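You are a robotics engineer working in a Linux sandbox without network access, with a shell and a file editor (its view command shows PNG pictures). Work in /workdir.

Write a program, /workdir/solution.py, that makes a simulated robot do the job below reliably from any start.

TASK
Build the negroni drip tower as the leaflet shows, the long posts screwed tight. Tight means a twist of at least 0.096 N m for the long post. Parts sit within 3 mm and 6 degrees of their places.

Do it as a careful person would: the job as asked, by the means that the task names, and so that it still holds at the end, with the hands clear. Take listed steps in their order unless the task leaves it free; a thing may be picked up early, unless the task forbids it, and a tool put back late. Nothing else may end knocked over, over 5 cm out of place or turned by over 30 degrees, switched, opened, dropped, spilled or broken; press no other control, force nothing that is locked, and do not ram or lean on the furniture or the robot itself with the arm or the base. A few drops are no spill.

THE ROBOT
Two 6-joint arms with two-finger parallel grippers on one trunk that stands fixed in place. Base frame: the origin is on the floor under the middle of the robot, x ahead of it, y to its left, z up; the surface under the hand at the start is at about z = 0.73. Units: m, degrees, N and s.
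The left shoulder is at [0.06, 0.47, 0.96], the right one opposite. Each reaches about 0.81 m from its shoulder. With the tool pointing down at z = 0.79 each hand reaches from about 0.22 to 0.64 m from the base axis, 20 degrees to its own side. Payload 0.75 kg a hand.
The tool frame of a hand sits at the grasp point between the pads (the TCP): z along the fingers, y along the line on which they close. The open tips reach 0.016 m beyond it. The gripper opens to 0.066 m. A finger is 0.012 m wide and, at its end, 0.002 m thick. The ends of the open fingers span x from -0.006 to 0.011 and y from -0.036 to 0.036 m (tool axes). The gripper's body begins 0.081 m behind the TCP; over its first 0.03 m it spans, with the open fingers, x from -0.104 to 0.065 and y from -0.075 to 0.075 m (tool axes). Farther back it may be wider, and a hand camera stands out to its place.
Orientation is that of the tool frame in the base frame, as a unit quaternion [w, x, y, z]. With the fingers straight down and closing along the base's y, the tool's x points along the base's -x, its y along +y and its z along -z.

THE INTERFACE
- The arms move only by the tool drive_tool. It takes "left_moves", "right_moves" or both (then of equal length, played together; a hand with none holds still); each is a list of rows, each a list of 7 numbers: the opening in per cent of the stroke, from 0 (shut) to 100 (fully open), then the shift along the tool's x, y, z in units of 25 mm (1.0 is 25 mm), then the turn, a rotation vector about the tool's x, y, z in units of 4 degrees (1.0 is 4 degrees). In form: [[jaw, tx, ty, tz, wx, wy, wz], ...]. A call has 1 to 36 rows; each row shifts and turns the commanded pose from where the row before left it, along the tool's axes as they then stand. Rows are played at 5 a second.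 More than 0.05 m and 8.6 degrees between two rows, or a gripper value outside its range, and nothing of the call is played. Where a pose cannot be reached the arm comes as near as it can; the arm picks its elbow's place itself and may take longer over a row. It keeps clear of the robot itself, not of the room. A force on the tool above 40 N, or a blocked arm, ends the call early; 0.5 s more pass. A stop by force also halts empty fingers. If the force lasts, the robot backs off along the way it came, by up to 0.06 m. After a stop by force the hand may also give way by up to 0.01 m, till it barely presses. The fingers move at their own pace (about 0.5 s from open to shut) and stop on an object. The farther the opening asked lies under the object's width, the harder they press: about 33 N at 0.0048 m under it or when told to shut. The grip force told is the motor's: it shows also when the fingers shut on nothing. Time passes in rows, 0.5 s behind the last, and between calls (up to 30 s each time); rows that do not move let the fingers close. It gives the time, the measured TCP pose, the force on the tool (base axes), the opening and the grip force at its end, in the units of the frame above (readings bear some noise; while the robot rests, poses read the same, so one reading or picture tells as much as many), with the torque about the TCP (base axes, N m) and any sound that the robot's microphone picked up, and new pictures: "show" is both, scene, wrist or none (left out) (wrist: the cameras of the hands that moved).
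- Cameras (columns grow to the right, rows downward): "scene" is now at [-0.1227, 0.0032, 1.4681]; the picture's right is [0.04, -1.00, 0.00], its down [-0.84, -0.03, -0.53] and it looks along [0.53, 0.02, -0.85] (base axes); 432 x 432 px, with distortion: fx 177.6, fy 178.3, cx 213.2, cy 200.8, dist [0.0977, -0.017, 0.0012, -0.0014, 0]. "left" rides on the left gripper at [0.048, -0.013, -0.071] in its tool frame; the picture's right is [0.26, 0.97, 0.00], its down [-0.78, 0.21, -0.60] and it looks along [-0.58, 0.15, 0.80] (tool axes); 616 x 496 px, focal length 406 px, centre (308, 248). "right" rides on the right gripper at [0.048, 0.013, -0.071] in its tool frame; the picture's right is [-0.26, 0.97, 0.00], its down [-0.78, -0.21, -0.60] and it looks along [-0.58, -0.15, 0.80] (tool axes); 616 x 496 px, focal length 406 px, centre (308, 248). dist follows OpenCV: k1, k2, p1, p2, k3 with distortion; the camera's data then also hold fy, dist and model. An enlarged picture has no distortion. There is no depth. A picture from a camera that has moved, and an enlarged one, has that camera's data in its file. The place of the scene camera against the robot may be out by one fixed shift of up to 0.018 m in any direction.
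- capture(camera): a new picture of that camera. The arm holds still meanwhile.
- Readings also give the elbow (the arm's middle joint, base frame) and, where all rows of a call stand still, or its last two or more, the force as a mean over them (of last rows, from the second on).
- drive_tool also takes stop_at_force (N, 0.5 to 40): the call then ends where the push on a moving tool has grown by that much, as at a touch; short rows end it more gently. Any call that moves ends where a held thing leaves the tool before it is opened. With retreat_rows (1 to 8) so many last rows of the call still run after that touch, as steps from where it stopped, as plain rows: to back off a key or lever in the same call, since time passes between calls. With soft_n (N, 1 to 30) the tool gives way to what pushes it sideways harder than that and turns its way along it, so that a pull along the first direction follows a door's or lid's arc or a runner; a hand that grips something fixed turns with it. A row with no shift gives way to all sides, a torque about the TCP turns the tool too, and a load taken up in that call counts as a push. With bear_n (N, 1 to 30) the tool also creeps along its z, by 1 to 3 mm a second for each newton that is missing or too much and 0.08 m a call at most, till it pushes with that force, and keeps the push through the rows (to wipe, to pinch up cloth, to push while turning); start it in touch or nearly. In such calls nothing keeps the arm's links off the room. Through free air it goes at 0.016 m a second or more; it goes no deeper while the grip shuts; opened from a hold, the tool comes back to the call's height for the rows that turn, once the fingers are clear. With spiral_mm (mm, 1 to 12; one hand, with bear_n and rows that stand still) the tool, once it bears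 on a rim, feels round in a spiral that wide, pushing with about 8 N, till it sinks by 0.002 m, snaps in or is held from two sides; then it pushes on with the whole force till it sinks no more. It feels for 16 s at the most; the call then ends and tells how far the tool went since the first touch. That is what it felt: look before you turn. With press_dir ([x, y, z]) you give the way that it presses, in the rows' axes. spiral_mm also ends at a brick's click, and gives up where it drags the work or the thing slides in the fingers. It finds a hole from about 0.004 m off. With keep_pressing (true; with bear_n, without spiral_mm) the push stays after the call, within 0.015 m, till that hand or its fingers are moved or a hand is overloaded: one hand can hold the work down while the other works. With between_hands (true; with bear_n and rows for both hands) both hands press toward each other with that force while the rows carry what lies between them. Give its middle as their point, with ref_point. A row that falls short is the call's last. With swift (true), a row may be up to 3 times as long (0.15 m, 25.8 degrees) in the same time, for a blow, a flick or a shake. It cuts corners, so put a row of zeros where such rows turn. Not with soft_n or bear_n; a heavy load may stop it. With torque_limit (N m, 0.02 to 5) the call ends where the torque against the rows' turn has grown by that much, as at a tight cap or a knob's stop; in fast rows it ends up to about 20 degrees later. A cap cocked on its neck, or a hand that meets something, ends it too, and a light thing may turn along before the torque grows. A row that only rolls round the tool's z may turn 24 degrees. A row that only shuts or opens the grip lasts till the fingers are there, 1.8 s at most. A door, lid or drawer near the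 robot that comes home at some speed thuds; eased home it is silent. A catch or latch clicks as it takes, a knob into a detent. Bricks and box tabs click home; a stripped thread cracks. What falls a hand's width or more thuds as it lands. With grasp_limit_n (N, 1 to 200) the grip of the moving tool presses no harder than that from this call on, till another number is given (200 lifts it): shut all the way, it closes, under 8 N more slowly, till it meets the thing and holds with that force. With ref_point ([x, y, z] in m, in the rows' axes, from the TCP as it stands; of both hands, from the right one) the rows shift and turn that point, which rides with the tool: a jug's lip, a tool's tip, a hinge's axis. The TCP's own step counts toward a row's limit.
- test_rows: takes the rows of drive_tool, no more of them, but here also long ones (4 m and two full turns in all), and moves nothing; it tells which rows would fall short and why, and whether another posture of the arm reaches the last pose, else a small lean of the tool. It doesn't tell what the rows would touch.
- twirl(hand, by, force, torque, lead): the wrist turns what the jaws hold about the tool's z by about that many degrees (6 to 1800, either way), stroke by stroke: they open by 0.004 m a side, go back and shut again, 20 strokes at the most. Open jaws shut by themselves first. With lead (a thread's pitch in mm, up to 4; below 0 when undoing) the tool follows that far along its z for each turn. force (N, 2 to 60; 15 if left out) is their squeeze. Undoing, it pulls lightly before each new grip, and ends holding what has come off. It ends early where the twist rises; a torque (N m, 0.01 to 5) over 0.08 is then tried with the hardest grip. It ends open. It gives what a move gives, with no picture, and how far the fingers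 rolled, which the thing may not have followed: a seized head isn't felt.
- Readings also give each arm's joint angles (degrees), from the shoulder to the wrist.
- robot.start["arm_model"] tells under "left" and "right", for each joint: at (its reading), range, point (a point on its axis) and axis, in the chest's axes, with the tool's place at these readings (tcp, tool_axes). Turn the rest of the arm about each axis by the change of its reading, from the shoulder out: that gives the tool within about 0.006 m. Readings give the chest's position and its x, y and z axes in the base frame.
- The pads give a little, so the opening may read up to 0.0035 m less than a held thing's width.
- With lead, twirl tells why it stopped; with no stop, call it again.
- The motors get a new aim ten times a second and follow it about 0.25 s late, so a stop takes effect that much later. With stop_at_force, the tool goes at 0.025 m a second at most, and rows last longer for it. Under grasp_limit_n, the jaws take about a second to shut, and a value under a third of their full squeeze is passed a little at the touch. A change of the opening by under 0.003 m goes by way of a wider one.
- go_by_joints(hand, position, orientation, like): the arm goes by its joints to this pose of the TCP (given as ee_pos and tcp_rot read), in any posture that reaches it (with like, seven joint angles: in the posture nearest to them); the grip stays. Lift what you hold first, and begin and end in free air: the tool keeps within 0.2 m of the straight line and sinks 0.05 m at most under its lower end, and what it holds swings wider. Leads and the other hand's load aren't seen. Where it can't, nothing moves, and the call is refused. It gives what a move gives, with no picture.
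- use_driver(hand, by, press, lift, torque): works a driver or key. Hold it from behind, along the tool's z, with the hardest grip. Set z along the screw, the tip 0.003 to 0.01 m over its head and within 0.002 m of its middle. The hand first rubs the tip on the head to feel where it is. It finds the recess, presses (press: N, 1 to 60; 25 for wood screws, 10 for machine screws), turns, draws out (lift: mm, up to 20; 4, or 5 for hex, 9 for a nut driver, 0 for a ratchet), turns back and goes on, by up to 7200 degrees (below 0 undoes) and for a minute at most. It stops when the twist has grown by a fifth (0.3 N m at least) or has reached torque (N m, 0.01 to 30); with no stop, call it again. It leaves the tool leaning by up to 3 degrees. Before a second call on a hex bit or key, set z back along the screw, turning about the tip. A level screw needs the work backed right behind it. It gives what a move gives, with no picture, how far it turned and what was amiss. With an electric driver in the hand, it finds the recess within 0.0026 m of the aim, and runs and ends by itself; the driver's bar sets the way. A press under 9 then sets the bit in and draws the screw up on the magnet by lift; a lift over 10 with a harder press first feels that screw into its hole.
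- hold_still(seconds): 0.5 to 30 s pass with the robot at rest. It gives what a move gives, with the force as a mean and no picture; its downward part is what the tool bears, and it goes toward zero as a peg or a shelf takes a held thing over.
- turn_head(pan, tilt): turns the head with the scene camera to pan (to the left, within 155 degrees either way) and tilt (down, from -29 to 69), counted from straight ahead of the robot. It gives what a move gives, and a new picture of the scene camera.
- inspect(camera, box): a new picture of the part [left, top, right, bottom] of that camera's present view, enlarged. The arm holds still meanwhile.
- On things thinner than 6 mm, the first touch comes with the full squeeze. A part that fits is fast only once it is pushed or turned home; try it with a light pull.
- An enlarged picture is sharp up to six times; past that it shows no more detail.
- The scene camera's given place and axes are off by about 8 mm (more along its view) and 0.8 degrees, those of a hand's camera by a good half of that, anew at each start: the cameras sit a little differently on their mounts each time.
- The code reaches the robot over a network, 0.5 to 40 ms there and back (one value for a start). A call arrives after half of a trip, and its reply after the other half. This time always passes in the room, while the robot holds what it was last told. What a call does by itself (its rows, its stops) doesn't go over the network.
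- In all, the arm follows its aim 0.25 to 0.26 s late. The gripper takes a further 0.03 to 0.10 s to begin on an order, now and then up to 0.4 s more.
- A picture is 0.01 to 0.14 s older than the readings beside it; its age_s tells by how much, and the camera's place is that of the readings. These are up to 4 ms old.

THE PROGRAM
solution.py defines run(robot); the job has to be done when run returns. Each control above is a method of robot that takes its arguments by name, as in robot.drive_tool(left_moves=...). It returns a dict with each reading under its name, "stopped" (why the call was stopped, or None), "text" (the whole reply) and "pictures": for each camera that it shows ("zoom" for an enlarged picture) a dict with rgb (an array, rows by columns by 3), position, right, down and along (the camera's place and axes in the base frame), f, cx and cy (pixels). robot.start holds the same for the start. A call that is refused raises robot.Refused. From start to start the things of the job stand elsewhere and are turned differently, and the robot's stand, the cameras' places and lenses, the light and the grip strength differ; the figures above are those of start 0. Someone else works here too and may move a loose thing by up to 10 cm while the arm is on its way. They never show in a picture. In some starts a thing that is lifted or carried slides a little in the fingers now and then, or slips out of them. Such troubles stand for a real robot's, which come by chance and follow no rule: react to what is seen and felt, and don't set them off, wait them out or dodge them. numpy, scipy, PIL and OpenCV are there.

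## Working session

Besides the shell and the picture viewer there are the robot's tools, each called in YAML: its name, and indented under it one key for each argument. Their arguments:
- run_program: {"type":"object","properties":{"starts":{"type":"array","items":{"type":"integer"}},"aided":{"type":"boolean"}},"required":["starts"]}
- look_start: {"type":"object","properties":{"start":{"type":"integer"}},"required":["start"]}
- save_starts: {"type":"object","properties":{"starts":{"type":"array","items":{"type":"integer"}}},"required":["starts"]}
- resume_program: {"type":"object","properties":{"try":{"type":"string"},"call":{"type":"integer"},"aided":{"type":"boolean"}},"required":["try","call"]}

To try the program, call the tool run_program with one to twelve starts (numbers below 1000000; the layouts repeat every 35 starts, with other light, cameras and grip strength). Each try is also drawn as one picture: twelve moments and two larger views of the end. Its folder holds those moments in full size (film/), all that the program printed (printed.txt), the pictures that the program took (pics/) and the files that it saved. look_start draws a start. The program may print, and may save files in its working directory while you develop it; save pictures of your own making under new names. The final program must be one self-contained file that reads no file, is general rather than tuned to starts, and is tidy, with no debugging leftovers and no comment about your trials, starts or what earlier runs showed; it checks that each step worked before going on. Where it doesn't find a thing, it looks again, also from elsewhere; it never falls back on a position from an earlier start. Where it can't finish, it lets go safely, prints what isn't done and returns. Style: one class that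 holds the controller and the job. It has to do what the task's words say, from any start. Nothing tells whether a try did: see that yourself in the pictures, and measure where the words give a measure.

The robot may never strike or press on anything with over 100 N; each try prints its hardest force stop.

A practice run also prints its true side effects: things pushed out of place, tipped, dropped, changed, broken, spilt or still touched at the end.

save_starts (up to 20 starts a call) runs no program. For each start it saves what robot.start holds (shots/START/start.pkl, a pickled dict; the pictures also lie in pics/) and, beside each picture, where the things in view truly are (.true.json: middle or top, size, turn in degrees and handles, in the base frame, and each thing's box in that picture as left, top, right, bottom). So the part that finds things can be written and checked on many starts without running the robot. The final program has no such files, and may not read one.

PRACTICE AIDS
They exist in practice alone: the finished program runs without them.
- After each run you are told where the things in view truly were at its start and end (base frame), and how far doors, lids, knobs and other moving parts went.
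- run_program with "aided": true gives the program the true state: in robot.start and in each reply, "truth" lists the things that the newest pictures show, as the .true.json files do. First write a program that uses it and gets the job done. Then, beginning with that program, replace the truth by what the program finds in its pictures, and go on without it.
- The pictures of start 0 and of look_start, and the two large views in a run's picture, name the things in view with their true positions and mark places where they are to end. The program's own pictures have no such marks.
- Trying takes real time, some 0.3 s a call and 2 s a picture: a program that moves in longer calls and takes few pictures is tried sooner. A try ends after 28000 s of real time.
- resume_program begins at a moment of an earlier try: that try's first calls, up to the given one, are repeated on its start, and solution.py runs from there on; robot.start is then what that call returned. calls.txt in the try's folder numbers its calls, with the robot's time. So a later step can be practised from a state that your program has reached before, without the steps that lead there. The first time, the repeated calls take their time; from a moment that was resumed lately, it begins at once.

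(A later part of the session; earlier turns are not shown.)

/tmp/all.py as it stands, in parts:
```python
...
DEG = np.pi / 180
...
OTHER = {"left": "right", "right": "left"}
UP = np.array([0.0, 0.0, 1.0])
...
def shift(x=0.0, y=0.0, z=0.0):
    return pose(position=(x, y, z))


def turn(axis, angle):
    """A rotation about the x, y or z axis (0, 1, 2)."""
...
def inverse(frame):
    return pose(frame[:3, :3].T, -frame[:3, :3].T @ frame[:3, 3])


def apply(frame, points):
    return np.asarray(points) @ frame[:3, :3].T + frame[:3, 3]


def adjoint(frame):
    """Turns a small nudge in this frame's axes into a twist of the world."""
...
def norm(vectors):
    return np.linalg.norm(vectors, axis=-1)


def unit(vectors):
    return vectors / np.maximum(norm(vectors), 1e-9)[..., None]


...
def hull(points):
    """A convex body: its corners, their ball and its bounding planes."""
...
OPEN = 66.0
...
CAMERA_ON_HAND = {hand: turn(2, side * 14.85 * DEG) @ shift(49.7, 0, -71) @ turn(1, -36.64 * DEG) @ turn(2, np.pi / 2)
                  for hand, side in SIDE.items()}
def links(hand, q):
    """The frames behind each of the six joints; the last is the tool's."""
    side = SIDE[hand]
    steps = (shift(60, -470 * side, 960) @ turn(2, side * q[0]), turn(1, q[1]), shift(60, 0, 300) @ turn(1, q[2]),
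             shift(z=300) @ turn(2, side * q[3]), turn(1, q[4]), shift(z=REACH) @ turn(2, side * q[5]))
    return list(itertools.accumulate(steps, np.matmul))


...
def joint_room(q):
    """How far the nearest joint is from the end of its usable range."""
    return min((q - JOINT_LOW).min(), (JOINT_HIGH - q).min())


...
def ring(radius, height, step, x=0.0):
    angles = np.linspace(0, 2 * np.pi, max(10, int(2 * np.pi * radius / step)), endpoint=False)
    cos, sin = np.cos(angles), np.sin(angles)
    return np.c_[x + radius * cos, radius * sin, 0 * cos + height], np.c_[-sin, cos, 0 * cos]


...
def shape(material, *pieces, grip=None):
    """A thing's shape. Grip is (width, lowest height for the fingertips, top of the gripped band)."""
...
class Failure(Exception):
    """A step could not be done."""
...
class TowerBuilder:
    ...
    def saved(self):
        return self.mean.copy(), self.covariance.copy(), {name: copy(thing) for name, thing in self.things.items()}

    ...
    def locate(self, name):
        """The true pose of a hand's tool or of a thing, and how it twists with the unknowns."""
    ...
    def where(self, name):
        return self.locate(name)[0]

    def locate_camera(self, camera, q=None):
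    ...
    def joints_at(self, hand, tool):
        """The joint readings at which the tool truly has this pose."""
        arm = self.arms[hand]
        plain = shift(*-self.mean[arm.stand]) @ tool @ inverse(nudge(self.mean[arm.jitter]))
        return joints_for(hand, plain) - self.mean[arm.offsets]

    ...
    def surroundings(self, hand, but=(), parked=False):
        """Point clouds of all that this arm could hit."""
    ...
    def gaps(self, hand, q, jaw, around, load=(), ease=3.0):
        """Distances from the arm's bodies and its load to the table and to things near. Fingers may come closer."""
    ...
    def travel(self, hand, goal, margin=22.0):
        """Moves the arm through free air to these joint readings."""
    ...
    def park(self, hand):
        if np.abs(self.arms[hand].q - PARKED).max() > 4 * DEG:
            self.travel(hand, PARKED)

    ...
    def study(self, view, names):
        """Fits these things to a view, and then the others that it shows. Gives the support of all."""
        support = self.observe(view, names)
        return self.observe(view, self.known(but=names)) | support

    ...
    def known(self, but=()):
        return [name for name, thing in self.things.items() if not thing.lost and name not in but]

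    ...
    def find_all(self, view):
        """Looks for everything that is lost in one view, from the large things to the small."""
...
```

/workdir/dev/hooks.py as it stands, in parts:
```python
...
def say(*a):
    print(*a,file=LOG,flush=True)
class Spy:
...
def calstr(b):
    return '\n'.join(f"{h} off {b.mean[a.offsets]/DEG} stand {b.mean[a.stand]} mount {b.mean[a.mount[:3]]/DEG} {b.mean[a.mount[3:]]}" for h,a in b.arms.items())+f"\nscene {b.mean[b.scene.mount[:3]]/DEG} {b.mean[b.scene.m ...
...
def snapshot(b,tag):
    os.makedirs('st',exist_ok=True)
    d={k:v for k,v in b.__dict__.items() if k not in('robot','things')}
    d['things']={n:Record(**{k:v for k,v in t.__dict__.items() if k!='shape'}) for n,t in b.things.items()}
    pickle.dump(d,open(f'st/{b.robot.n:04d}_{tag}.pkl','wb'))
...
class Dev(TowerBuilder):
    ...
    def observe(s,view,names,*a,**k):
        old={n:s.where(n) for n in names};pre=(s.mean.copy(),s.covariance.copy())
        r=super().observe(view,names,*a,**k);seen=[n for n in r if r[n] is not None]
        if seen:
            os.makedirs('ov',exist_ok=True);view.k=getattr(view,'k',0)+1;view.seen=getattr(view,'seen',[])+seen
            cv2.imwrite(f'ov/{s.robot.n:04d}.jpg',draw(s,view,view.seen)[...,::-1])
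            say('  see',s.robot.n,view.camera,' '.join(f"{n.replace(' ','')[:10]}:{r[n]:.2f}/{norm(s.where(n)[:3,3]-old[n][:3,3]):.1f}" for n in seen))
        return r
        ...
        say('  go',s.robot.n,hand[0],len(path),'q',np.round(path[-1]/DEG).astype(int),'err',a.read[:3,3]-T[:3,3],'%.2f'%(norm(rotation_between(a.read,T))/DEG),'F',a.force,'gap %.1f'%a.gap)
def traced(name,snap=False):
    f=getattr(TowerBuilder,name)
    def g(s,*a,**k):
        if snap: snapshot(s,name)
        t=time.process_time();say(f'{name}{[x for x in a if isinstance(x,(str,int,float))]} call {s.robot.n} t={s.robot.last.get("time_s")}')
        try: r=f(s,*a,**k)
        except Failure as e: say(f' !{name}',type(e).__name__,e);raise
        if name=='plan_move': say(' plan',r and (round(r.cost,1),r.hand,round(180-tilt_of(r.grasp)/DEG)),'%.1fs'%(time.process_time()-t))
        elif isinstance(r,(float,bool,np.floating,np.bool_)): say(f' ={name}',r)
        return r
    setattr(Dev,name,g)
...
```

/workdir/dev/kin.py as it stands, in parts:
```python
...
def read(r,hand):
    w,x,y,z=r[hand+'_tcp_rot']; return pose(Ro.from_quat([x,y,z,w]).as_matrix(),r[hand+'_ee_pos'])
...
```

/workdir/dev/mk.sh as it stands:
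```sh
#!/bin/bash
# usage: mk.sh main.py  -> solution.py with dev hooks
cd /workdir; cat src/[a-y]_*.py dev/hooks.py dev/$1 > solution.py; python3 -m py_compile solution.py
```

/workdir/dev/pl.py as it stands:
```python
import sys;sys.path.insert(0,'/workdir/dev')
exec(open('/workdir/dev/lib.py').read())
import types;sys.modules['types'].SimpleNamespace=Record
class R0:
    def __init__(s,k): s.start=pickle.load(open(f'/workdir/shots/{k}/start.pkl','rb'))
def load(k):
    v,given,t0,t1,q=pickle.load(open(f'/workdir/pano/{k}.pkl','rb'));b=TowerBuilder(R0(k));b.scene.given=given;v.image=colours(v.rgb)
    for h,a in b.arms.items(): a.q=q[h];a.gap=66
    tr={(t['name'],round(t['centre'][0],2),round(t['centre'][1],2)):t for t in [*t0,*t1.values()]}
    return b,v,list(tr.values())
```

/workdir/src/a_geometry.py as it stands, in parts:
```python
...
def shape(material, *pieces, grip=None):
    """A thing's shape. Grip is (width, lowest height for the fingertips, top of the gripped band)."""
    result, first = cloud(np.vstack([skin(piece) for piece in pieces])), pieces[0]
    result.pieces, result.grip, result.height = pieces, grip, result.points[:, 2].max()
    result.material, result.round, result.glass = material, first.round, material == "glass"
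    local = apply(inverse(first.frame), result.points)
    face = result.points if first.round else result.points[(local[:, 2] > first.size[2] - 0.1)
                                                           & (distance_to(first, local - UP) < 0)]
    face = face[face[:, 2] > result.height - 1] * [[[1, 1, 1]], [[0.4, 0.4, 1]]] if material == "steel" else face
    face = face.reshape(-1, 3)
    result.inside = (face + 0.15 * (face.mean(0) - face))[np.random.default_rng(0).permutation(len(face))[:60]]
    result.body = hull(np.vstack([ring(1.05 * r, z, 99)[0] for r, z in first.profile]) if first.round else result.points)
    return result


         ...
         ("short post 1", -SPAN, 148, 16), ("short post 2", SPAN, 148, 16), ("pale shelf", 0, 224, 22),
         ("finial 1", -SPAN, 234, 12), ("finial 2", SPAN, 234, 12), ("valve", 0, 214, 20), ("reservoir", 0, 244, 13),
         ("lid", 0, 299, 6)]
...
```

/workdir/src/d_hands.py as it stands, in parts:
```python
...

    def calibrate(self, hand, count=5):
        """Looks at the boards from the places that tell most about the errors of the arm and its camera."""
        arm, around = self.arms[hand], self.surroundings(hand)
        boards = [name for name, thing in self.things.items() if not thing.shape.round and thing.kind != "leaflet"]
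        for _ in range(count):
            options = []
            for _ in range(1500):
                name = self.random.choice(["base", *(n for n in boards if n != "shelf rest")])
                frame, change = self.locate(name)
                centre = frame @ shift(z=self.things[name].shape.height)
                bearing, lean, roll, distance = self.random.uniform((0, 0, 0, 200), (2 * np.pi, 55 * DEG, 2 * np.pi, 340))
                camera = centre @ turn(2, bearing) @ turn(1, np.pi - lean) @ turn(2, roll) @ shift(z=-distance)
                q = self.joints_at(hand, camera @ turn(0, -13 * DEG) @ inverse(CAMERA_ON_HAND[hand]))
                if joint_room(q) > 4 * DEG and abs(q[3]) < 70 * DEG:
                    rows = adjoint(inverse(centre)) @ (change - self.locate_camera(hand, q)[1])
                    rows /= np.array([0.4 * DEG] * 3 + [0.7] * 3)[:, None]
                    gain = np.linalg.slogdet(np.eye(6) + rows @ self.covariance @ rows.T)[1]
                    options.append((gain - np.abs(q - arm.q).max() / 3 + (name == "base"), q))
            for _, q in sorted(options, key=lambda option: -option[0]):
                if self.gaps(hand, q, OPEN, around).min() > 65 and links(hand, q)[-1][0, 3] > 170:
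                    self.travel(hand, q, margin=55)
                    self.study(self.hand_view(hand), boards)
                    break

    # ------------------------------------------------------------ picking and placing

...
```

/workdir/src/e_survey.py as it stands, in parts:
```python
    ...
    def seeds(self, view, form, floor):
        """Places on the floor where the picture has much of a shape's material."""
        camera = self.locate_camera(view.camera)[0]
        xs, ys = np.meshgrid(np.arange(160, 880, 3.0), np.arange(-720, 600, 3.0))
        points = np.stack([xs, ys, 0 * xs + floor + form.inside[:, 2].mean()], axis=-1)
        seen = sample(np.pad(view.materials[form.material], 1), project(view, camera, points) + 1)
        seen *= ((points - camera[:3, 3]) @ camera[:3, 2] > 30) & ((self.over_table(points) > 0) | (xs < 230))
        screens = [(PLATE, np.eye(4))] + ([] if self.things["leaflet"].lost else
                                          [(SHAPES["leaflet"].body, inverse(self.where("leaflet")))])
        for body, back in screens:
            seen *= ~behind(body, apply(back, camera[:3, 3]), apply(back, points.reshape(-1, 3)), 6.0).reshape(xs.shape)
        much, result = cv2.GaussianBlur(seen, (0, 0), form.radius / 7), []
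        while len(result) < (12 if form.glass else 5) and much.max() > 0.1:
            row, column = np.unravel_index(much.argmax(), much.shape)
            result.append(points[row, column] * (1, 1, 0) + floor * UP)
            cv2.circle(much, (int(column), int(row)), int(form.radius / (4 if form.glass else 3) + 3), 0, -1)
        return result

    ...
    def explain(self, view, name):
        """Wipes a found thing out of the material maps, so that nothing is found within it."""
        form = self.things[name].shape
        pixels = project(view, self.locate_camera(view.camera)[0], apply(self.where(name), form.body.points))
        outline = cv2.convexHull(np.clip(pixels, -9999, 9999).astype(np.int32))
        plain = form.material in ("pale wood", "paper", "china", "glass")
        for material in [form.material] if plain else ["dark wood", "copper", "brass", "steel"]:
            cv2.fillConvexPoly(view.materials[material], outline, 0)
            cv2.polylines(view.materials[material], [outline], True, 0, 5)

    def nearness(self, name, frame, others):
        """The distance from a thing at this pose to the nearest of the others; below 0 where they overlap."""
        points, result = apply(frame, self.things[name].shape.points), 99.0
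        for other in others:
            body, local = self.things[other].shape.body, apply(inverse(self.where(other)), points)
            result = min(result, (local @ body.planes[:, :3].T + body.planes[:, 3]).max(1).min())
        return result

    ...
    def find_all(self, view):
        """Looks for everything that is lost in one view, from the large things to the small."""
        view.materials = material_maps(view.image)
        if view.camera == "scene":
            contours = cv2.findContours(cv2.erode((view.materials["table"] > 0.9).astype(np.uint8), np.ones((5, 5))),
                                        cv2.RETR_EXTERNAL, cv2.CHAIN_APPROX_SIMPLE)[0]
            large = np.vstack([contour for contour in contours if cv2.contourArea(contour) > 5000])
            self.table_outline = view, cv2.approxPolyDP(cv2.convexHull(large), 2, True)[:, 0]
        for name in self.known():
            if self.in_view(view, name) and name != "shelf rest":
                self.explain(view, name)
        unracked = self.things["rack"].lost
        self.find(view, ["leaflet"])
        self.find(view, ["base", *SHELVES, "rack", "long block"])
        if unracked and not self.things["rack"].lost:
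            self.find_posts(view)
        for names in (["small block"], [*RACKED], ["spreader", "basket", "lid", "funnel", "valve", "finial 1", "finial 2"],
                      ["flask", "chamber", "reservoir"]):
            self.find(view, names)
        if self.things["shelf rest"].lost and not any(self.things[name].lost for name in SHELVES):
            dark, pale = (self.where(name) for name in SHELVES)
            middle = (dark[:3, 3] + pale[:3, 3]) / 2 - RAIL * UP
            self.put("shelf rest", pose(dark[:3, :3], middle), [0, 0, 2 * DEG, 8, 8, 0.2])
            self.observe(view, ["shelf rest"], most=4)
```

View /tmp/b.png

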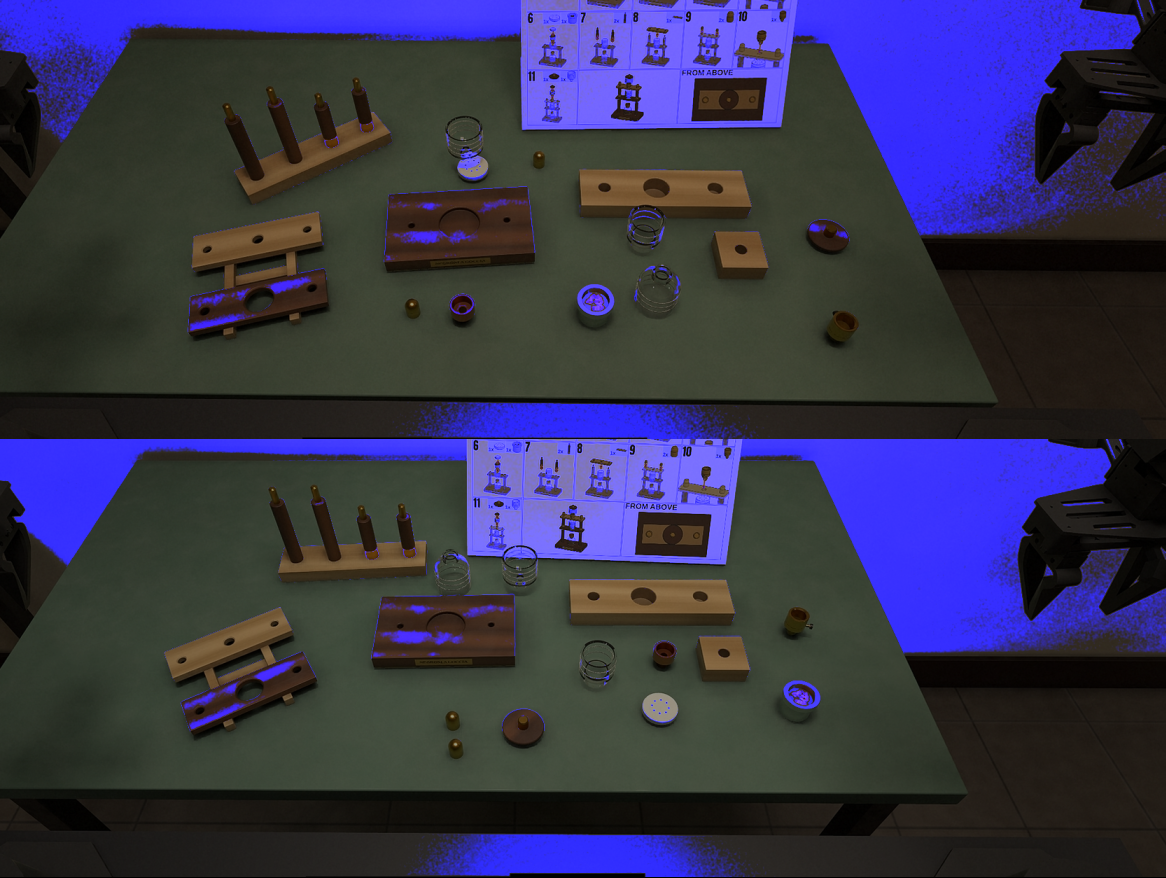

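```bash
cd /workdir && cat > dev/ed.py <<'EOF'
def sub(f,a,b,n=1):
    f=f if '/' in f else __import__('glob').glob(f'/workdir/src/{f}_*.py')[0]
    s=open(f).read();assert s.count(a)>=1,(f,a);assert n==0 or s.count(a)==1,('many',f,a);open(f,'w').write(s.replace(a,b))
def cut(f,a,b,new):
    "replace from the start of a up to (not including) b"
    f=f if '/' in f else __import__('glob').glob(f'/workdir/src/{f}_*.py')[0]
    s=open(f).read();i=s.index(a);j=s.index(b,i+1) if b else len(s);open(f,'w').write(s[:i]+new+s[j:])
EOF
python3 - <<'EOF'
exec(open('/workdir/dev/ed.py').read())
cut('a','    face = face[face[:, 2] > result.height - 1]','    result.body = hull(np.vstack','''    if material == "steel":
        face = np.vstack([ring(radius, result.height - sunk, 4)[0] for radius, sunk in ((24, 0), (9, 7), (4, 7))])
    result.level = face[:, 2].mean()
    result.inside = (face + 0.15 * (face.mean(0) - face))[np.random.default_rng(0).permutation(len(face))[:60]]
''')
sub('e','form.inside[:, 2].mean()]','form.level]')
cut('e','        plain = form.material in','    def nearness','''        region = cv2.dilate(cv2.fillConvexPoly(np.zeros(view.image.shape[:2], np.uint8), outline, 1), np.ones((5, 5))) > 0
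        its_own = region & (cv2.dilate(view.materials[form.material], np.ones((3, 3))) > 0.5)
        for material, suited in view.materials.items():
            if material == form.material or {material, form.material} <= {"dark wood", "copper", "brass", "steel"}:
                suited[region] = 0
            elif "glass" not in (material, form.material):
                suited[its_own] = 0

''')
sub('e','''True)[:, 0]
''','''True)[:, 0]
            table = cv2.fillConvexPoly(np.zeros(view.image.shape[:2], np.float32), self.table_outline[1], 1)
            for material in ("steel", "china", "glass"):
                view.materials[material] *= table
''')
EOF
(OMP_NUM_THREADS=1 python3 dev/s2.py 0 2 4 6 8 10 12 14 16 18 > /tmp/a.txt &  OMP_NUM_THREADS=1 python3 dev/s2.py 1 3 5 7 9 11 13 15 17 19 > /tmp/b.txt; wait); cat /tmp/a.txt /tmp/b.txt | sort -n
```

```text
0 18s LOST [] BAD ['valve:6mm t0/0', 'reservoir:9mm t0/0'] low {'leaflet': 0.48, 'flask': 0.36}
1 21s LOST [] BAD ['valve:5mm t0/0', 'reservoir:27mm t91/90'] low {'leaflet': 0.49, 'flask': 0.36, 'reservoir': 0.46}
2 21s LOST [] BAD ['reservoir:9mm t0/0'] low {'leaflet': 0.49, 'flask': 0.41}
3 19s LOST [] BAD ['valve:5mm t0/0', 'reservoir:5mm t4/4'] low {'leaflet': 0.49, 'flask': 0.36}
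4 20s LOST [] BAD ['short post 2:60mm t0/0', 'valve:5mm t0/0', 'long post 2:60mm t0/0'] low {'leaflet': 0.45, 'flask': 0.4, 'chamber': 0.44}
5 19s LOST [] BAD ['valve:5mm t0/0'] low {'leaflet': 0.48, 'flask': 0.35}
6 20s LOST [] BAD ['valve:4mm t0/0'] low {'leaflet': 0.45, 'flask': 0.48}
7 18s LOST [] BAD ['valve:4mm t0/0'] low {'leaflet': 0.4, 'flask': 0.4}
8 19s LOST [] BAD ['valve:4mm t0/0', 'reservoir:11mm t90/90'] low {'leaflet': 0.43, 'flask': 0.43, 'reservoir': 0.31}
9 22s LOST [] BAD ['finial 1:39mm t0/0'] low {'flask': 0.4, 'reservoir': 0.46}
10 21s LOST [] BAD ['chamber:5mm t1/0', 'valve:4mm t0/0'] low {'leaflet': 0.43, 'flask': 0.38}
11 17s LOST [] BAD ['valve:6mm t0/0'] low {'leaflet': 0.48, 'flask': 0.37}
12 21s LOST [] BAD ['valve:6mm t0/0'] low {'leaflet': 0.43, 'flask': 0.4}
13 18s LOST [] BAD ['valve:6mm t0/0'] low {'leaflet': 0.48, 'flask': 0.42}
14 19s LOST [] BAD ['valve:5mm t0/0', 'reservoir:21mm t90/90'] low {'leaflet': 0.49, 'flask': 0.43, 'reservoir': 0.31}
15 18s LOST [] BAD ['valve:5mm t0/0', 'reservoir:10mm t53/53'] low {'reservoir': 0.3}
16 20s LOST [] BAD ['valve:6mm t0/0', 'reservoir:10mm t56/54'] low {'leaflet': 0.48, 'flask': 0.38, 'reservoir': 0.44}
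17 18s LOST [] BAD ['chamber:5mm t1/0', 'valve:4mm t0/0'] low {'leaflet': 0.39, 'flask': 0.39}
18 20s LOST [] BAD ['valve:5mm t0/0'] low {'leaflet': 0.49}
19 18s LOST ['leaflet', 'spreader'] BAD ['basket:550mm t78/0', 'valve:5mm t0/0', 'reservoir:25mm t90/90', 'lid:409mm t0/0'] low {'flask': 0.36, 'basket': 0.32, 'reservoir': 0.47, 'lid': 0.39}
```

```bash
cd /workdir && python3 - <<'EOF'
exec(open('/workdir/dev/ed.py').read())
cut('d','    def calibrate(self','    # ------------------------------------------------------------ picking and placing','''    def viewpoints(self, hand, point, distances, count=1500):
        """Yields joint readings at which the hand's camera looks at a point, and the way from the point to the camera."""
        low, high = (0, 0, 0, distances[0]), (2 * np.pi, 60 * DEG, 2 * np.pi, distances[1])
        for bearing, lean, roll, distance in self.random.uniform(low, high, (count, 4)):
            camera = shift(*point) @ turn(2, bearing) @ turn(1, np.pi - lean) @ turn(2, roll) @ shift(z=-distance)
            q = self.joints_at(hand, camera @ turn(0, -9 * DEG) @ inverse(CAMERA_ON_HAND[hand]))
            if joint_room(q) > 4 * DEG and abs(q[3]) < 70 * DEG:
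                yield q, -camera[:3, 2]

    def visit(self, options, margin):
        """Goes to the best free one of the options (merit, hand, joint readings) and gives the view from there."""
        around = {hand: self.surroundings(hand, parked=True) for hand in SIDE}
        for _, hand, q in sorted(options, key=lambda option: -option[0]):
            if self.gaps(hand, q, OPEN, around[hand]).min() > margin + 10 and links(hand, q)[-1][0, 3] > 170:
                self.park(OTHER[hand])
                self.arms[hand].jaw = OPEN
                self.travel(hand, q, margin)
                return self.hand_view(hand)
        raise Failure("no free place to look from")

    def look_at(self, point, way=UP, distances=(160, 230)):
        """A close view of a point, from about this direction."""
        return self.visit([(-norm(toward - way) - np.abs(q - self.arms[hand].q).max() / 12, hand, q)
                           for hand in SIDE for q, toward in self.viewpoints(hand, point, distances)], 28)

    def boards(self):
        return [name for name in self.known(but=["leaflet"]) if not self.things[name].shape.round]

    def calibrate(self, hand):
        """Looks at the boards from the places that tell most about the errors of the arm and its camera."""
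        for _ in range(5):
            options = []
            for name in set(self.boards()) - {"shelf rest"}:
                frame, change = self.locate(name)
                centre = frame @ shift(z=self.things[name].shape.height)
                for q, _ in self.viewpoints(hand, centre[:3, 3], (200, 340), 500 if name == "base" else 250):
                    rows = adjoint(inverse(centre)) @ (change - self.locate_camera(hand, q)[1])
                    rows /= np.array([0.4 * DEG] * 3 + [0.7] * 3)[:, None]
                    gain = np.linalg.slogdet(np.eye(6) + rows @ self.covariance @ rows.T)[1]
                    options.append((gain - np.abs(q - self.arms[hand].q).max() / 3 + (name == "base"), hand, q))
            self.study(self.visit(options, 55), self.boards())

''')
s=open('dev/hooks.py').read()
s=s.replace("def traced(name","""    def keep(s,view,tag=''):
        os.makedirs('vw',exist_ok=True);m,c,t=s.saved()
        pickle.dump((Record(camera=view.camera,png=cv2.imencode('.png',view.rgb)[1],f=view.f,centre=view.centre),m,c,{n:Record(**{k:v for k,v in x.__dict__.items() if k!='shape'}) for n,x in t.items()},s.arms,s.scene,s.table_outline and s.table_outline[1]),open(f'vw/{s.robot.n:04d}{tag}.pkl','wb'))
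    def hand_view(s,hand):
        v=super().hand_view(hand);s.keep(v);return v
    def panorama(s):
        v=super().panorama();s.keep(v,'_pano');return v
def traced(name""",1)
open('dev/hooks.py','w').write(s)
EOF
cat > dev/x9.py <<'EOF'
def run(robot):
    b=Dev(Spy(robot))
    try:
        b.find_all(b.panorama());say('lost',[n for n in b.things if b.things[n].lost])
        for h in SIDE: b.calibrate(h)
        say(calstr(b))
        for n in sorted(['flask','chamber','reservoir','valve','basket','spreader','lid','funnel','finial 1','finial 2'],key=lambda n:b.where(n)[1,3]):
            if b.things[n].lost: continue
            c=apply(b.where(n),b.things[n].shape.centre)
            for k,way in enumerate((UP,unit(np.array([-.5,.5*np.sign(c[1]),.75])))[:2 if n in('flask','chamber','reservoir','valve') else 1]):
                v=b.look_at(c,way);b.observe(v,b.boards(),least=.6);b.keep(v,'_'+n.replace(' ','')+str(k))
        B=b.where('base')
        for s in (-1,1):
            v=b.look_at(apply(B,(0,60*s,13)),B[:3,:3]@unit(np.array([0,s,.8])));b.observe(v,b.boards(),least=.6);b.keep(v,f'_label{s}')
        for h in SIDE: b.park(h)
    except Exception: say(traceback.format_exc());print(traceback.format_exc()[-600:])
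    snapshot(b,'end');pickle.dump((robot.start.get('truth'),b.robot.truth),open('truth.pkl','wb'))
EOF
dev/mk.sh x9.py
```

```text
(no output)
```

run_program:
  starts: [0,1,8,9,14,15,17,19]
  aided: true

```text
start 0: the program ran to its end; ended at 201 s after 59 calls; force stops 0; side effects: none; picture: runs/019_start0/film.png
truly, at the start (base frame, m): tower base middle [0.473, 0.101, 0.743], turned -85.0 degrees; short post middle [0.631, 0.309, 0.801], turned -54.0 degrees; short post middle [0.666, 0.26, 0.801], turned -54.0 degrees; finial middle [0.61, -0.011, 0.743], turned -127.0 degrees; dark shelf middle [0.347, 0.346, 0.749], turned -74.0 degrees; pale shelf middle [0.443, 0.374, 0.749], turned -74.0 degrees; flask middle [0.365, -0.161, 0.763], turned -113.0 degrees; copper funnel middle [0.337, 0.087, 0.746], turned 45.0 degrees; infusion chamber middle [0.458, -0.154, 0.758], turned -106.0 degrees; peel basket middle [0.343, -0.08, 0.748], turned 8.0 degrees; drip spreader middle [0.593, 0.09, 0.738], turned -141.0 degrees; drip valve middle [0.317, -0.379, 0.751], turned 86.0 degrees; reservoir middle [0.61, 0.1, 0.775], turned -167.0 degrees; reservoir lid middle [0.469, -0.413, 0.743], turned 72.0 degrees; long post middle [0.562, 0.406, 0.815], turned 126.0 degrees; long post middle [0.597, 0.358, 0.815], turned 126.0 degrees
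truly, at the end (base frame, m): tower base middle [0.473, 0.101, 0.743], turned -85.0 degrees; short post middle [0.631, 0.309, 0.801], turned -54.0 degrees; finial middle [0.343, 0.152, 0.743], turned 14.0 degrees; short post middle [0.666, 0.26, 0.801], turned -54.0 degrees; finial middle [0.61, -0.011, 0.743], turned -127.0 degrees; dark shelf middle [0.347, 0.346, 0.749], turned -74.0 degrees; pale shelf middle [0.443, 0.374, 0.749], turned -74.0 degrees; flask middle [0.365, -0.161, 0.763], turned -113.0 degrees; copper funnel middle [0.337, 0.087, 0.746], turned 45.0 degrees; infusion chamber middle [0.458, -0.154, 0.758], turned -106.0 degrees; peel basket middle [0.343, -0.08, 0.748], turned 8.0 degrees; drip spreader middle [0.593, 0.09, 0.738], turned -141.0 degrees; drip valve middle [0.317, -0.379, 0.751], turned 86.0 degrees; reservoir middle [0.61, 0.1, 0.775], turned -167.0 degrees; reservoir lid middle [0.469, -0.413, 0.743], turned 72.0 degrees; long post middle [0.562, 0.406, 0.815], turned 126.0 degrees
ce(' ','')+str(k))
  File "solution.py", line 1124, in look_at
    return self.visit([(-norm(toward - way) - np.abs(q - self.arms[hand].q).max() / 12, hand, q)
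           ~~~~~~~~~~^^^^^^^^^^^^^^^^^^^^^^^^^^^^^^^^^^^^^^^^^^^^^^^^^^^^^^^^^^^^^^^^^^^^^^^^^^^
                       for hand in SIDE for q, toward in self.viewpoints(hand, point, distances)], 28)
                       ^^^^^^^^^^^^^^^^^^^^^^^^^^^^^^^^^^^^^^^^^^^^^^^^^^^^^^^^^^^^^^^^^^^^^^^^^^^^^^^
  File "solution.py", line 1120, in visit
    raise Failure("no free place to look from")
<run_path>.Failure: no free place to look from

start 1: the program ran to its end; ended at 312 s after 87 calls; force stops 0; side effects: none; picture: runs/019_start1/film.png
truly, at the start (base frame, m): tower base middle [0.469, 0.07, 0.743], turned -89.0 degrees; short post middle [0.641, 0.263, 0.801], turned -84.0 degrees; short post middle [0.648, 0.203, 0.801], turned -84.0 degrees; finial middle [0.474, -0.091, 0.743], turned -33.0 degrees; dark shelf middle [0.348, 0.29, 0.749], turned -50.0 degrees; pale shelf middle [0.425, 0.353, 0.749], turned -50.0 degrees; flask middle [0.38, -0.108, 0.763], turned 161.0 degrees; copper funnel middle [0.425, -0.424, 0.746], turned -11.0 degrees; infusion chamber middle [0.609, 0.104, 0.758], turned 32.0 degrees; peel basket middle [0.327, -0.021, 0.748], turned -109.0 degrees; drip spreader middle [0.304, -0.176, 0.737], turned -89.0 degrees; drip valve middle [0.293, -0.093, 0.751], turned 163.0 degrees; reservoir middle [0.627, -0.163, 0.757], turned 102.0 degrees; reservoir lid middle [0.337, -0.286, 0.743], turned 135.0 degrees; long post middle [0.628, 0.382, 0.815], turned 96.0 degrees; long post middle [0.635, 0.323, 0.815], turned 96.0 degrees
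truly, at the end (base frame, m): tower base middle [0.469, 0.07, 0.743], turned -89.0 degrees; short post middle [0.641, 0.263, 0.801], turned -84.0 degrees; finial middle [0.31, 0.062, 0.743], turned -50.0 degrees; short post middle [0.648, 0.203, 0.801], turned -84.0 degrees; dark shelf middle [0.348, 0.29, 0.749], turned -50.0 degrees; pale shelf middle [0.425, 0.353, 0.749], turned -50.0 degrees; flask middle [0.38, -0.108, 0.763], turned 161.0 degrees; copper funnel middle [0.425, -0.424, 0.746], turned -11.0 degrees; infusion chamber middle [0.609, 0.104, 0.758], turned 32.0 degrees; peel basket middle [0.327, -0.021, 0.748], turned -109.0 degrees; drip spreader middle [0.304, -0.176, 0.737], turned -89.0 degrees; drip valve middle [0.293, -0.093, 0.751], turned 163.0 degrees; reservoir middle [0.627, -0.163, 0.757], turned 102.0 degrees; reservoir lid middle [0.337, -0.286, 0.743], turned 135.0 degrees; long post middle [0.628, 0.382, 0.815], turned 96.0 degrees; long post middle [0.635, 0.323, 0.815], turned 96.0 degrees

start 8: the program ran to its end; ended at 296 s after 85 calls; force stops 0; side effects: none; picture: runs/019_start8/film.png
truly, at the start (base frame, m): tower base middle [0.362, 0.069, 0.743], turned 117.0 degrees; short post middle [0.681, 0.269, 0.801], turned -77.0 degrees; finial middle [0.298, -0.127, 0.743], turned -177.0 degrees; short post middle [0.694, 0.211, 0.801], turned -77.0 degrees; finial middle [0.562, 0.154, 0.743], turned 177.0 degrees; dark shelf middle [0.458, 0.334, 0.749], turned -102.0 degrees; pale shelf middle [0.556, 0.314, 0.749], turned -102.0 degrees; flask middle [0.417, -0.109, 0.763], turned 166.0 degrees; copper funnel middle [0.618, -0.36, 0.746], turned -87.0 degrees; infusion chamber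 middle [0.417, -0.203, 0.758], turned 142.0 degrees; peel basket middle [0.649, 0.062, 0.748], turned 130.0 degrees; drip spreader middle [0.333, -0.239, 0.737], turned -67.0 degrees; drip valve middle [0.623, -0.236, 0.751], turned -61.0 degrees; reservoir middle [0.263, -0.28, 0.757], turned -40.0 degrees; reservoir lid middle [0.303, -0.378, 0.743], turned 101.0 degrees; long post middle [0.654, 0.386, 0.815], turned 103.0 degrees
truly, at the end (base frame, m): tower base middle [0.362, 0.069, 0.743], turned 117.0 degrees; short post middle [0.681, 0.269, 0.801], turned -77.0 degrees; finial middle [0.298, -0.127, 0.743], turned -177.0 degrees; short post middle [0.694, 0.211, 0.801], turned -77.0 degrees; finial middle [0.562, 0.154, 0.743], turned 177.0 degrees; dark shelf middle [0.458, 0.334, 0.749], turned -102.0 degrees; pale shelf middle [0.556, 0.314, 0.749], turned -102.0 degrees; flask middle [0.417, -0.109, 0.763], turned 166.0 degrees; copper funnel middle [0.618, -0.36, 0.746], turned -87.0 degrees; infusion chamber middle [0.417, -0.203, 0.758], turned 142.0 degrees; peel basket middle [0.649, 0.062, 0.748], turned 130.0 degrees; drip spreader middle [0.333, -0.239, 0.737], turned -67.0 degrees; drip valve middle [0.623, -0.236, 0.751], turned -61.0 degrees; reservoir middle [0.263, -0.28, 0.757], turned -40.0 degrees; reservoir lid middle [0.303, -0.378, 0.743], turned 101.0 degrees; long post middle [0.654, 0.386, 0.815], turned 103.0 degrees

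start 9: the program ran to its end; ended at 286 s after 80 calls; force stops 0; side effects: none; picture: runs/019_start9/film.png
truly, at the start (base frame, m): tower base middle [0.383, 0.005, 0.743], turned -82.0 degrees; short post middle [0.588, 0.213, 0.801], turned -72.0 degrees; finial middle [0.268, -0.067, 0.743], turned -25.0 degrees; short post middle [0.606, 0.156, 0.801], turned -72.0 degrees; finial middle [0.229, -0.071, 0.743], turned 24.0 degrees; dark shelf middle [0.348, 0.228, 0.749], turned -89.0 degrees; pale shelf middle [0.448, 0.23, 0.749], turned -89.0 degrees; flask middle [0.375, -0.169, 0.763], turned 85.0 degrees; copper funnel middle [0.537, -0.065, 0.746], turned 37.0 degrees; infusion chamber middle [0.387, -0.276, 0.758], turned -26.0 degrees; peel basket middle [0.279, -0.183, 0.748], turned -7.0 degrees; drip spreader middle [0.342, -0.498, 0.737], turned 58.0 degrees; drip valve middle [0.34, -0.404, 0.746], turned 124.0 degrees; reservoir middle [0.576, -0.375, 0.755], turned 154.0 degrees; reservoir lid middle [0.24, -0.429, 0.743], turned -31.0 degrees; long post middle [0.551, 0.327, 0.815], turned 108.0 degrees
truly, at the end (base frame, m): tower base middle [0.383, 0.005, 0.743], turned -82.0 degrees; short post middle [0.588, 0.213, 0.801], turned -72.0 degrees; finial middle [0.268, -0.067, 0.743], turned -25.0 degrees; short post middle [0.606, 0.156, 0.801], turned -72.0 degrees; finial middle [0.229, -0.071, 0.743], turned 24.0 degrees; dark shelf middle [0.348, 0.228, 0.749], turned -89.0 degrees; pale shelf middle [0.448, 0.23, 0.749], turned -89.0 degrees; flask middle [0.375, -0.169, 0.763], turned 85.0 degrees; copper funnel middle [0.537, -0.065, 0.746], turned 37.0 degrees; infusion chamber middle [0.387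, -0.276, 0.758], turned -26.0 degrees; peel basket middle [0.279, -0.183, 0.748], turned -7.0 degrees; drip spreader middle [0.342, -0.498, 0.737], turned 58.0 degrees; drip valve middle [0.34, -0.404, 0.746], turned 124.0 degrees; reservoir middle [0.576, -0.375, 0.755], turned 154.0 degrees; reservoir lid middle [0.24, -0.429, 0.743], turned -31.0 degrees; long post middle [0.551, 0.327, 0.815], turned 108.0 degrees

start 14: the program ran to its end; ended at 307 s after 85 calls; force stops 0; side effects: none; picture: runs/019_start14/film.png
truly, at the start (base frame, m): tower base middle [0.344, 0.125, 0.743], turned -179.0 degrees; short post middle [0.614, 0.278, 0.801], turned -124.0 degrees; finial middle [0.39, 0.031, 0.743], turned 133.0 degrees; short post middle [0.58, 0.229, 0.801], turned -124.0 degrees; finial middle [0.374, -0.011, 0.743], turned -132.0 degrees; dark shelf middle [0.359, 0.419, 0.749], turned -118.0 degrees; pale shelf middle [0.447, 0.372, 0.749], turned -118.0 degrees; flask middle [0.398, -0.151, 0.763], turned 43.0 degrees; copper funnel middle [0.603, 0.082, 0.746], turned 159.0 degrees; infusion chamber middle [0.461, -0.013, 0.758], turned -36.0 degrees; peel basket middle [0.298, -0.229, 0.748], turned 166.0 degrees; drip spreader middle [0.278, -0.085, 0.737], turned -57.0 degrees; drip valve middle [0.395, -0.356, 0.751], turned -123.0 degrees; reservoir middle [0.599, -0.287, 0.756], turned 83.0 degrees; reservoir lid middle [0.284, -0.003, 0.743], turned -75.0 degrees; long post middle [0.682, 0.377, 0.815], turned 56.0 degrees
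truly, at the end (base frame, m): tower base middle [0.344, 0.125, 0.743], turned -179.0 degrees; short post middle [0.614, 0.278, 0.801], turned -124.0 degrees; finial middle [0.39, 0.031, 0.743], turned 133.0 degrees; short post middle [0.58, 0.229, 0.801], turned -124.0 degrees; finial middle [0.374, -0.011, 0.743], turned -132.0 degrees; dark shelf middle [0.359, 0.419, 0.749], turned -118.0 degrees; pale shelf middle [0.447, 0.372, 0.749], turned -118.0 degrees; flask middle [0.398, -0.151, 0.763], turned 43.0 degrees; copper funnel middle [0.603, 0.082, 0.746], turned 159.0 degrees; infusion chamber middle [0.461, -0.013, 0.758], turned -36.0 degrees; peel basket middle [0.298, -0.229, 0.748], turned 166.0 degrees; drip spreader middle [0.278, -0.085, 0.737], turned -57.0 degrees; drip valve middle [0.395, -0.356, 0.751], turned -123.0 degrees; reservoir middle [0.599, -0.287, 0.756], turned 83.0 degrees; reservoir lid middle [0.284, -0.003, 0.743], turned -75.0 degrees; long post middle [0.682, 0.377, 0.815], turned 56.0 degrees

start 15: the program ran to its end; ended at 405 s after 122 calls; force stops 0; side effects: none; picture: runs/019_start15/film.png
truly, at the start (base frame, m): tower base middle [0.386, 0.028, 0.743], turned -94.0 degrees; short post middle [0.538, 0.265, 0.801], turned -67.0 degrees; finial middle [0.535, -0.055, 0.743], turned -104.0 degrees; short post middle [0.561, 0.21, 0.801], turned -67.0 degrees; finial middle [0.284, 0.085, 0.743], turned -76.0 degrees; dark shelf middle [0.243, 0.248, 0.749], turned -87.0 degrees; pale shelf middle [0.343, 0.254, 0.749], turned -87.0 degrees; flask middle [0.614, -0.018, 0.763], turned 167.0 degrees; copper funnel middle [0.554, -0.346, 0.746], turned 54.0 degrees; infusion chamber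 middle [0.547, -0.142, 0.758], turned -179.0 degrees; peel basket middle [0.344, -0.198, 0.748], turned -79.0 degrees; drip spreader middle [0.274, -0.118, 0.737], turned 17.0 degrees; drip valve middle [0.276, -0.39, 0.751], turned -120.0 degrees; reservoir middle [0.425, -0.446, 0.755], turned -13.0 degrees; reservoir lid middle [0.256, -0.286, 0.743], turned 4.0 degrees; long post middle [0.49, 0.375, 0.815], turned 113.0 degrees
truly, at the end (base frame, m): tower base middle [0.386, 0.028, 0.743], turned -94.0 degrees; short post middle [0.538, 0.265, 0.801], turned -67.0 degrees; finial middle [0.535, -0.055, 0.743], turned -104.0 degrees; short post middle [0.561, 0.21, 0.801], turned -67.0 degrees; finial middle [0.284, 0.085, 0.743], turned -76.0 degrees; dark shelf middle [0.243, 0.248, 0.749], turned -87.0 degrees; pale shelf middle [0.343, 0.254, 0.749], turned -87.0 degrees; flask middle [0.614, -0.018, 0.763], turned 167.0 degrees; copper funnel middle [0.554, -0.346, 0.746], turned 54.0 degrees; infusion chamber middle [0.547, -0.142, 0.758], turned -179.0 degrees; peel basket middle [0.344, -0.198, 0.748], turned -79.0 degrees; drip spreader middle [0.274, -0.118, 0.737], turned 17.0 degrees; drip valve middle [0.276, -0.39, 0.751], turned -120.0 degrees; reservoir middle [0.425, -0.446, 0.755], turned -13.0 degrees; reservoir lid middle [0.256, -0.286, 0.743], turned 4.0 degrees; long post middle [0.49, 0.375, 0.815], turned 113.0 degrees

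start 17: the program ran to its end; ended at 302 s after 85 calls; force stops 0; side effects: none; picture: runs/019_start17/film.png
truly, at the start (base frame, m): tower base middle [0.486, 0.064, 0.743], turned -91.0 degrees; short post middle [0.644, 0.213, 0.801], turned -93.0 degrees; finial middle [0.426, -0.158, 0.743], turned 117.0 degrees; short post middle [0.64, 0.153, 0.801], turned -93.0 degrees; finial middle [0.418, -0.075, 0.743], turned -3.0 degrees; dark shelf middle [0.337, 0.304, 0.749], turned -78.0 degrees; pale shelf middle [0.435, 0.324, 0.749], turned -78.0 degrees; flask middle [0.28, 0.112, 0.763], turned -169.0 degrees; copper funnel middle [0.601, -0.382, 0.746], turned 39.0 degrees; infusion chamber middle [0.562, -0.208, 0.765], turned -96.0 degrees; peel basket middle [0.61, 0.037, 0.748], turned -99.0 degrees; drip spreader middle [0.303, -0.25, 0.737], turned -94.0 degrees; drip valve middle [0.288, -0.362, 0.751], turned -80.0 degrees; reservoir middle [0.334, -0.18, 0.76], turned -88.0 degrees; reservoir lid middle [0.482, -0.44, 0.743], turned -172.0 degrees; long post middle [0.651, 0.332, 0.815], turned 87.0 degrees
truly, at the end (base frame, m): tower base middle [0.486, 0.064, 0.743], turned -91.0 degrees; short post middle [0.644, 0.213, 0.801], turned -93.0 degrees; short post middle [0.64, 0.153, 0.801], turned -93.0 degrees; finial middle [0.418, -0.075, 0.743], turned -3.0 degrees; dark shelf middle [0.337, 0.304, 0.749], turned -78.0 degrees; pale shelf middle [0.435, 0.324, 0.749], turned -78.0 degrees; flask middle [0.28, 0.112, 0.763], turned -169.0 degrees; copper funnel middle [0.601, -0.382, 0.746], turned 39.0 degrees; infusion chamber middle [0.562, -0.208, 0.765], turned -96.0 degrees; peel basket middle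 [0.61, 0.037, 0.748], turned -99.0 degrees; drip spreader middle [0.303, -0.25, 0.737], turned -94.0 degrees; drip valve middle [0.288, -0.362, 0.751], turned -80.0 degrees; reservoir middle [0.334, -0.18, 0.76], turned -88.0 degrees; reservoir lid middle [0.482, -0.44, 0.743], turned -172.0 degrees; long post middle [0.651, 0.332, 0.815], turned 87.0 degrees; long post middle [0.647, 0.273, 0.815], turned 87.0 degrees

start 19: the program ran to its end; ended at 309 s after 85 calls; force stops 0; side effects: none; picture: runs/019_start19/film.png
truly, at the start (base frame, m): tower base middle [0.516, -0.022, 0.743], turned 148.0 degrees; short post middle [0.646, 0.202, 0.801], turned -114.0 degrees; finial middle [0.353, 0.018, 0.743], turned -105.0 degrees; short post middle [0.622, 0.147, 0.801], turned -114.0 degrees; finial middle [0.31, 0.003, 0.743], turned -61.0 degrees; dark shelf middle [0.356, 0.246, 0.749], turned -91.0 degrees; pale shelf middle [0.456, 0.245, 0.749], turned -91.0 degrees; flask middle [0.339, 0.1, 0.763], turned -24.0 degrees; copper funnel middle [0.348, -0.369, 0.746], turned 93.0 degrees; infusion chamber middle [0.439, -0.297, 0.758], turned -35.0 degrees; peel basket middle [0.328, -0.09, 0.748], turned 49.0 degrees; drip spreader middle [0.289, -0.207, 0.737], turned -10.0 degrees; drip valve middle [0.49, -0.456, 0.751], turned 35.0 degrees; reservoir middle [0.636, -0.39, 0.757], turned 90.0 degrees; reservoir lid middle [0.452, -0.186, 0.743], turned -113.0 degrees; long post middle [0.695, 0.311, 0.815], turned 66.0 degrees
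truly, at the end (base frame, m): tower base middle [0.516, -0.022, 0.743], turned 148.0 degrees; short post middle [0.646, 0.202, 0.801], turned -114.0 degrees; finial middle [0.353, 0.018, 0.743], turned -105.0 degrees; short post middle [0.622, 0.147, 0.801], turned -114.0 degrees; finial middle [0.31, 0.003, 0.743], turned -61.0 degrees; dark shelf middle [0.356, 0.246, 0.749], turned -91.0 degrees; pale shelf middle [0.456, 0.245, 0.749], turned -91.0 degrees; flask middle [0.339, 0.1, 0.763], turned -24.0 degrees; copper funnel middle [0.348, -0.369, 0.746], turned 93.0 degrees; infusion chamber middle [0.439, -0.297, 0.758], turned -35.0 degrees; peel basket middle [0.328, -0.09, 0.748], turned 49.0 degrees; drip spreader middle [0.289, -0.207, 0.737], turned -10.0 degrees; drip valve middle [0.49, -0.456, 0.751], turned 35.0 degrees; reservoir middle [0.636, -0.39, 0.757], turned 90.0 degrees; reservoir lid middle [0.452, -0.186, 0.743], turned -113.0 degrees; long post middle [0.695, 0.311, 0.815], turned 66.0 degrees
```

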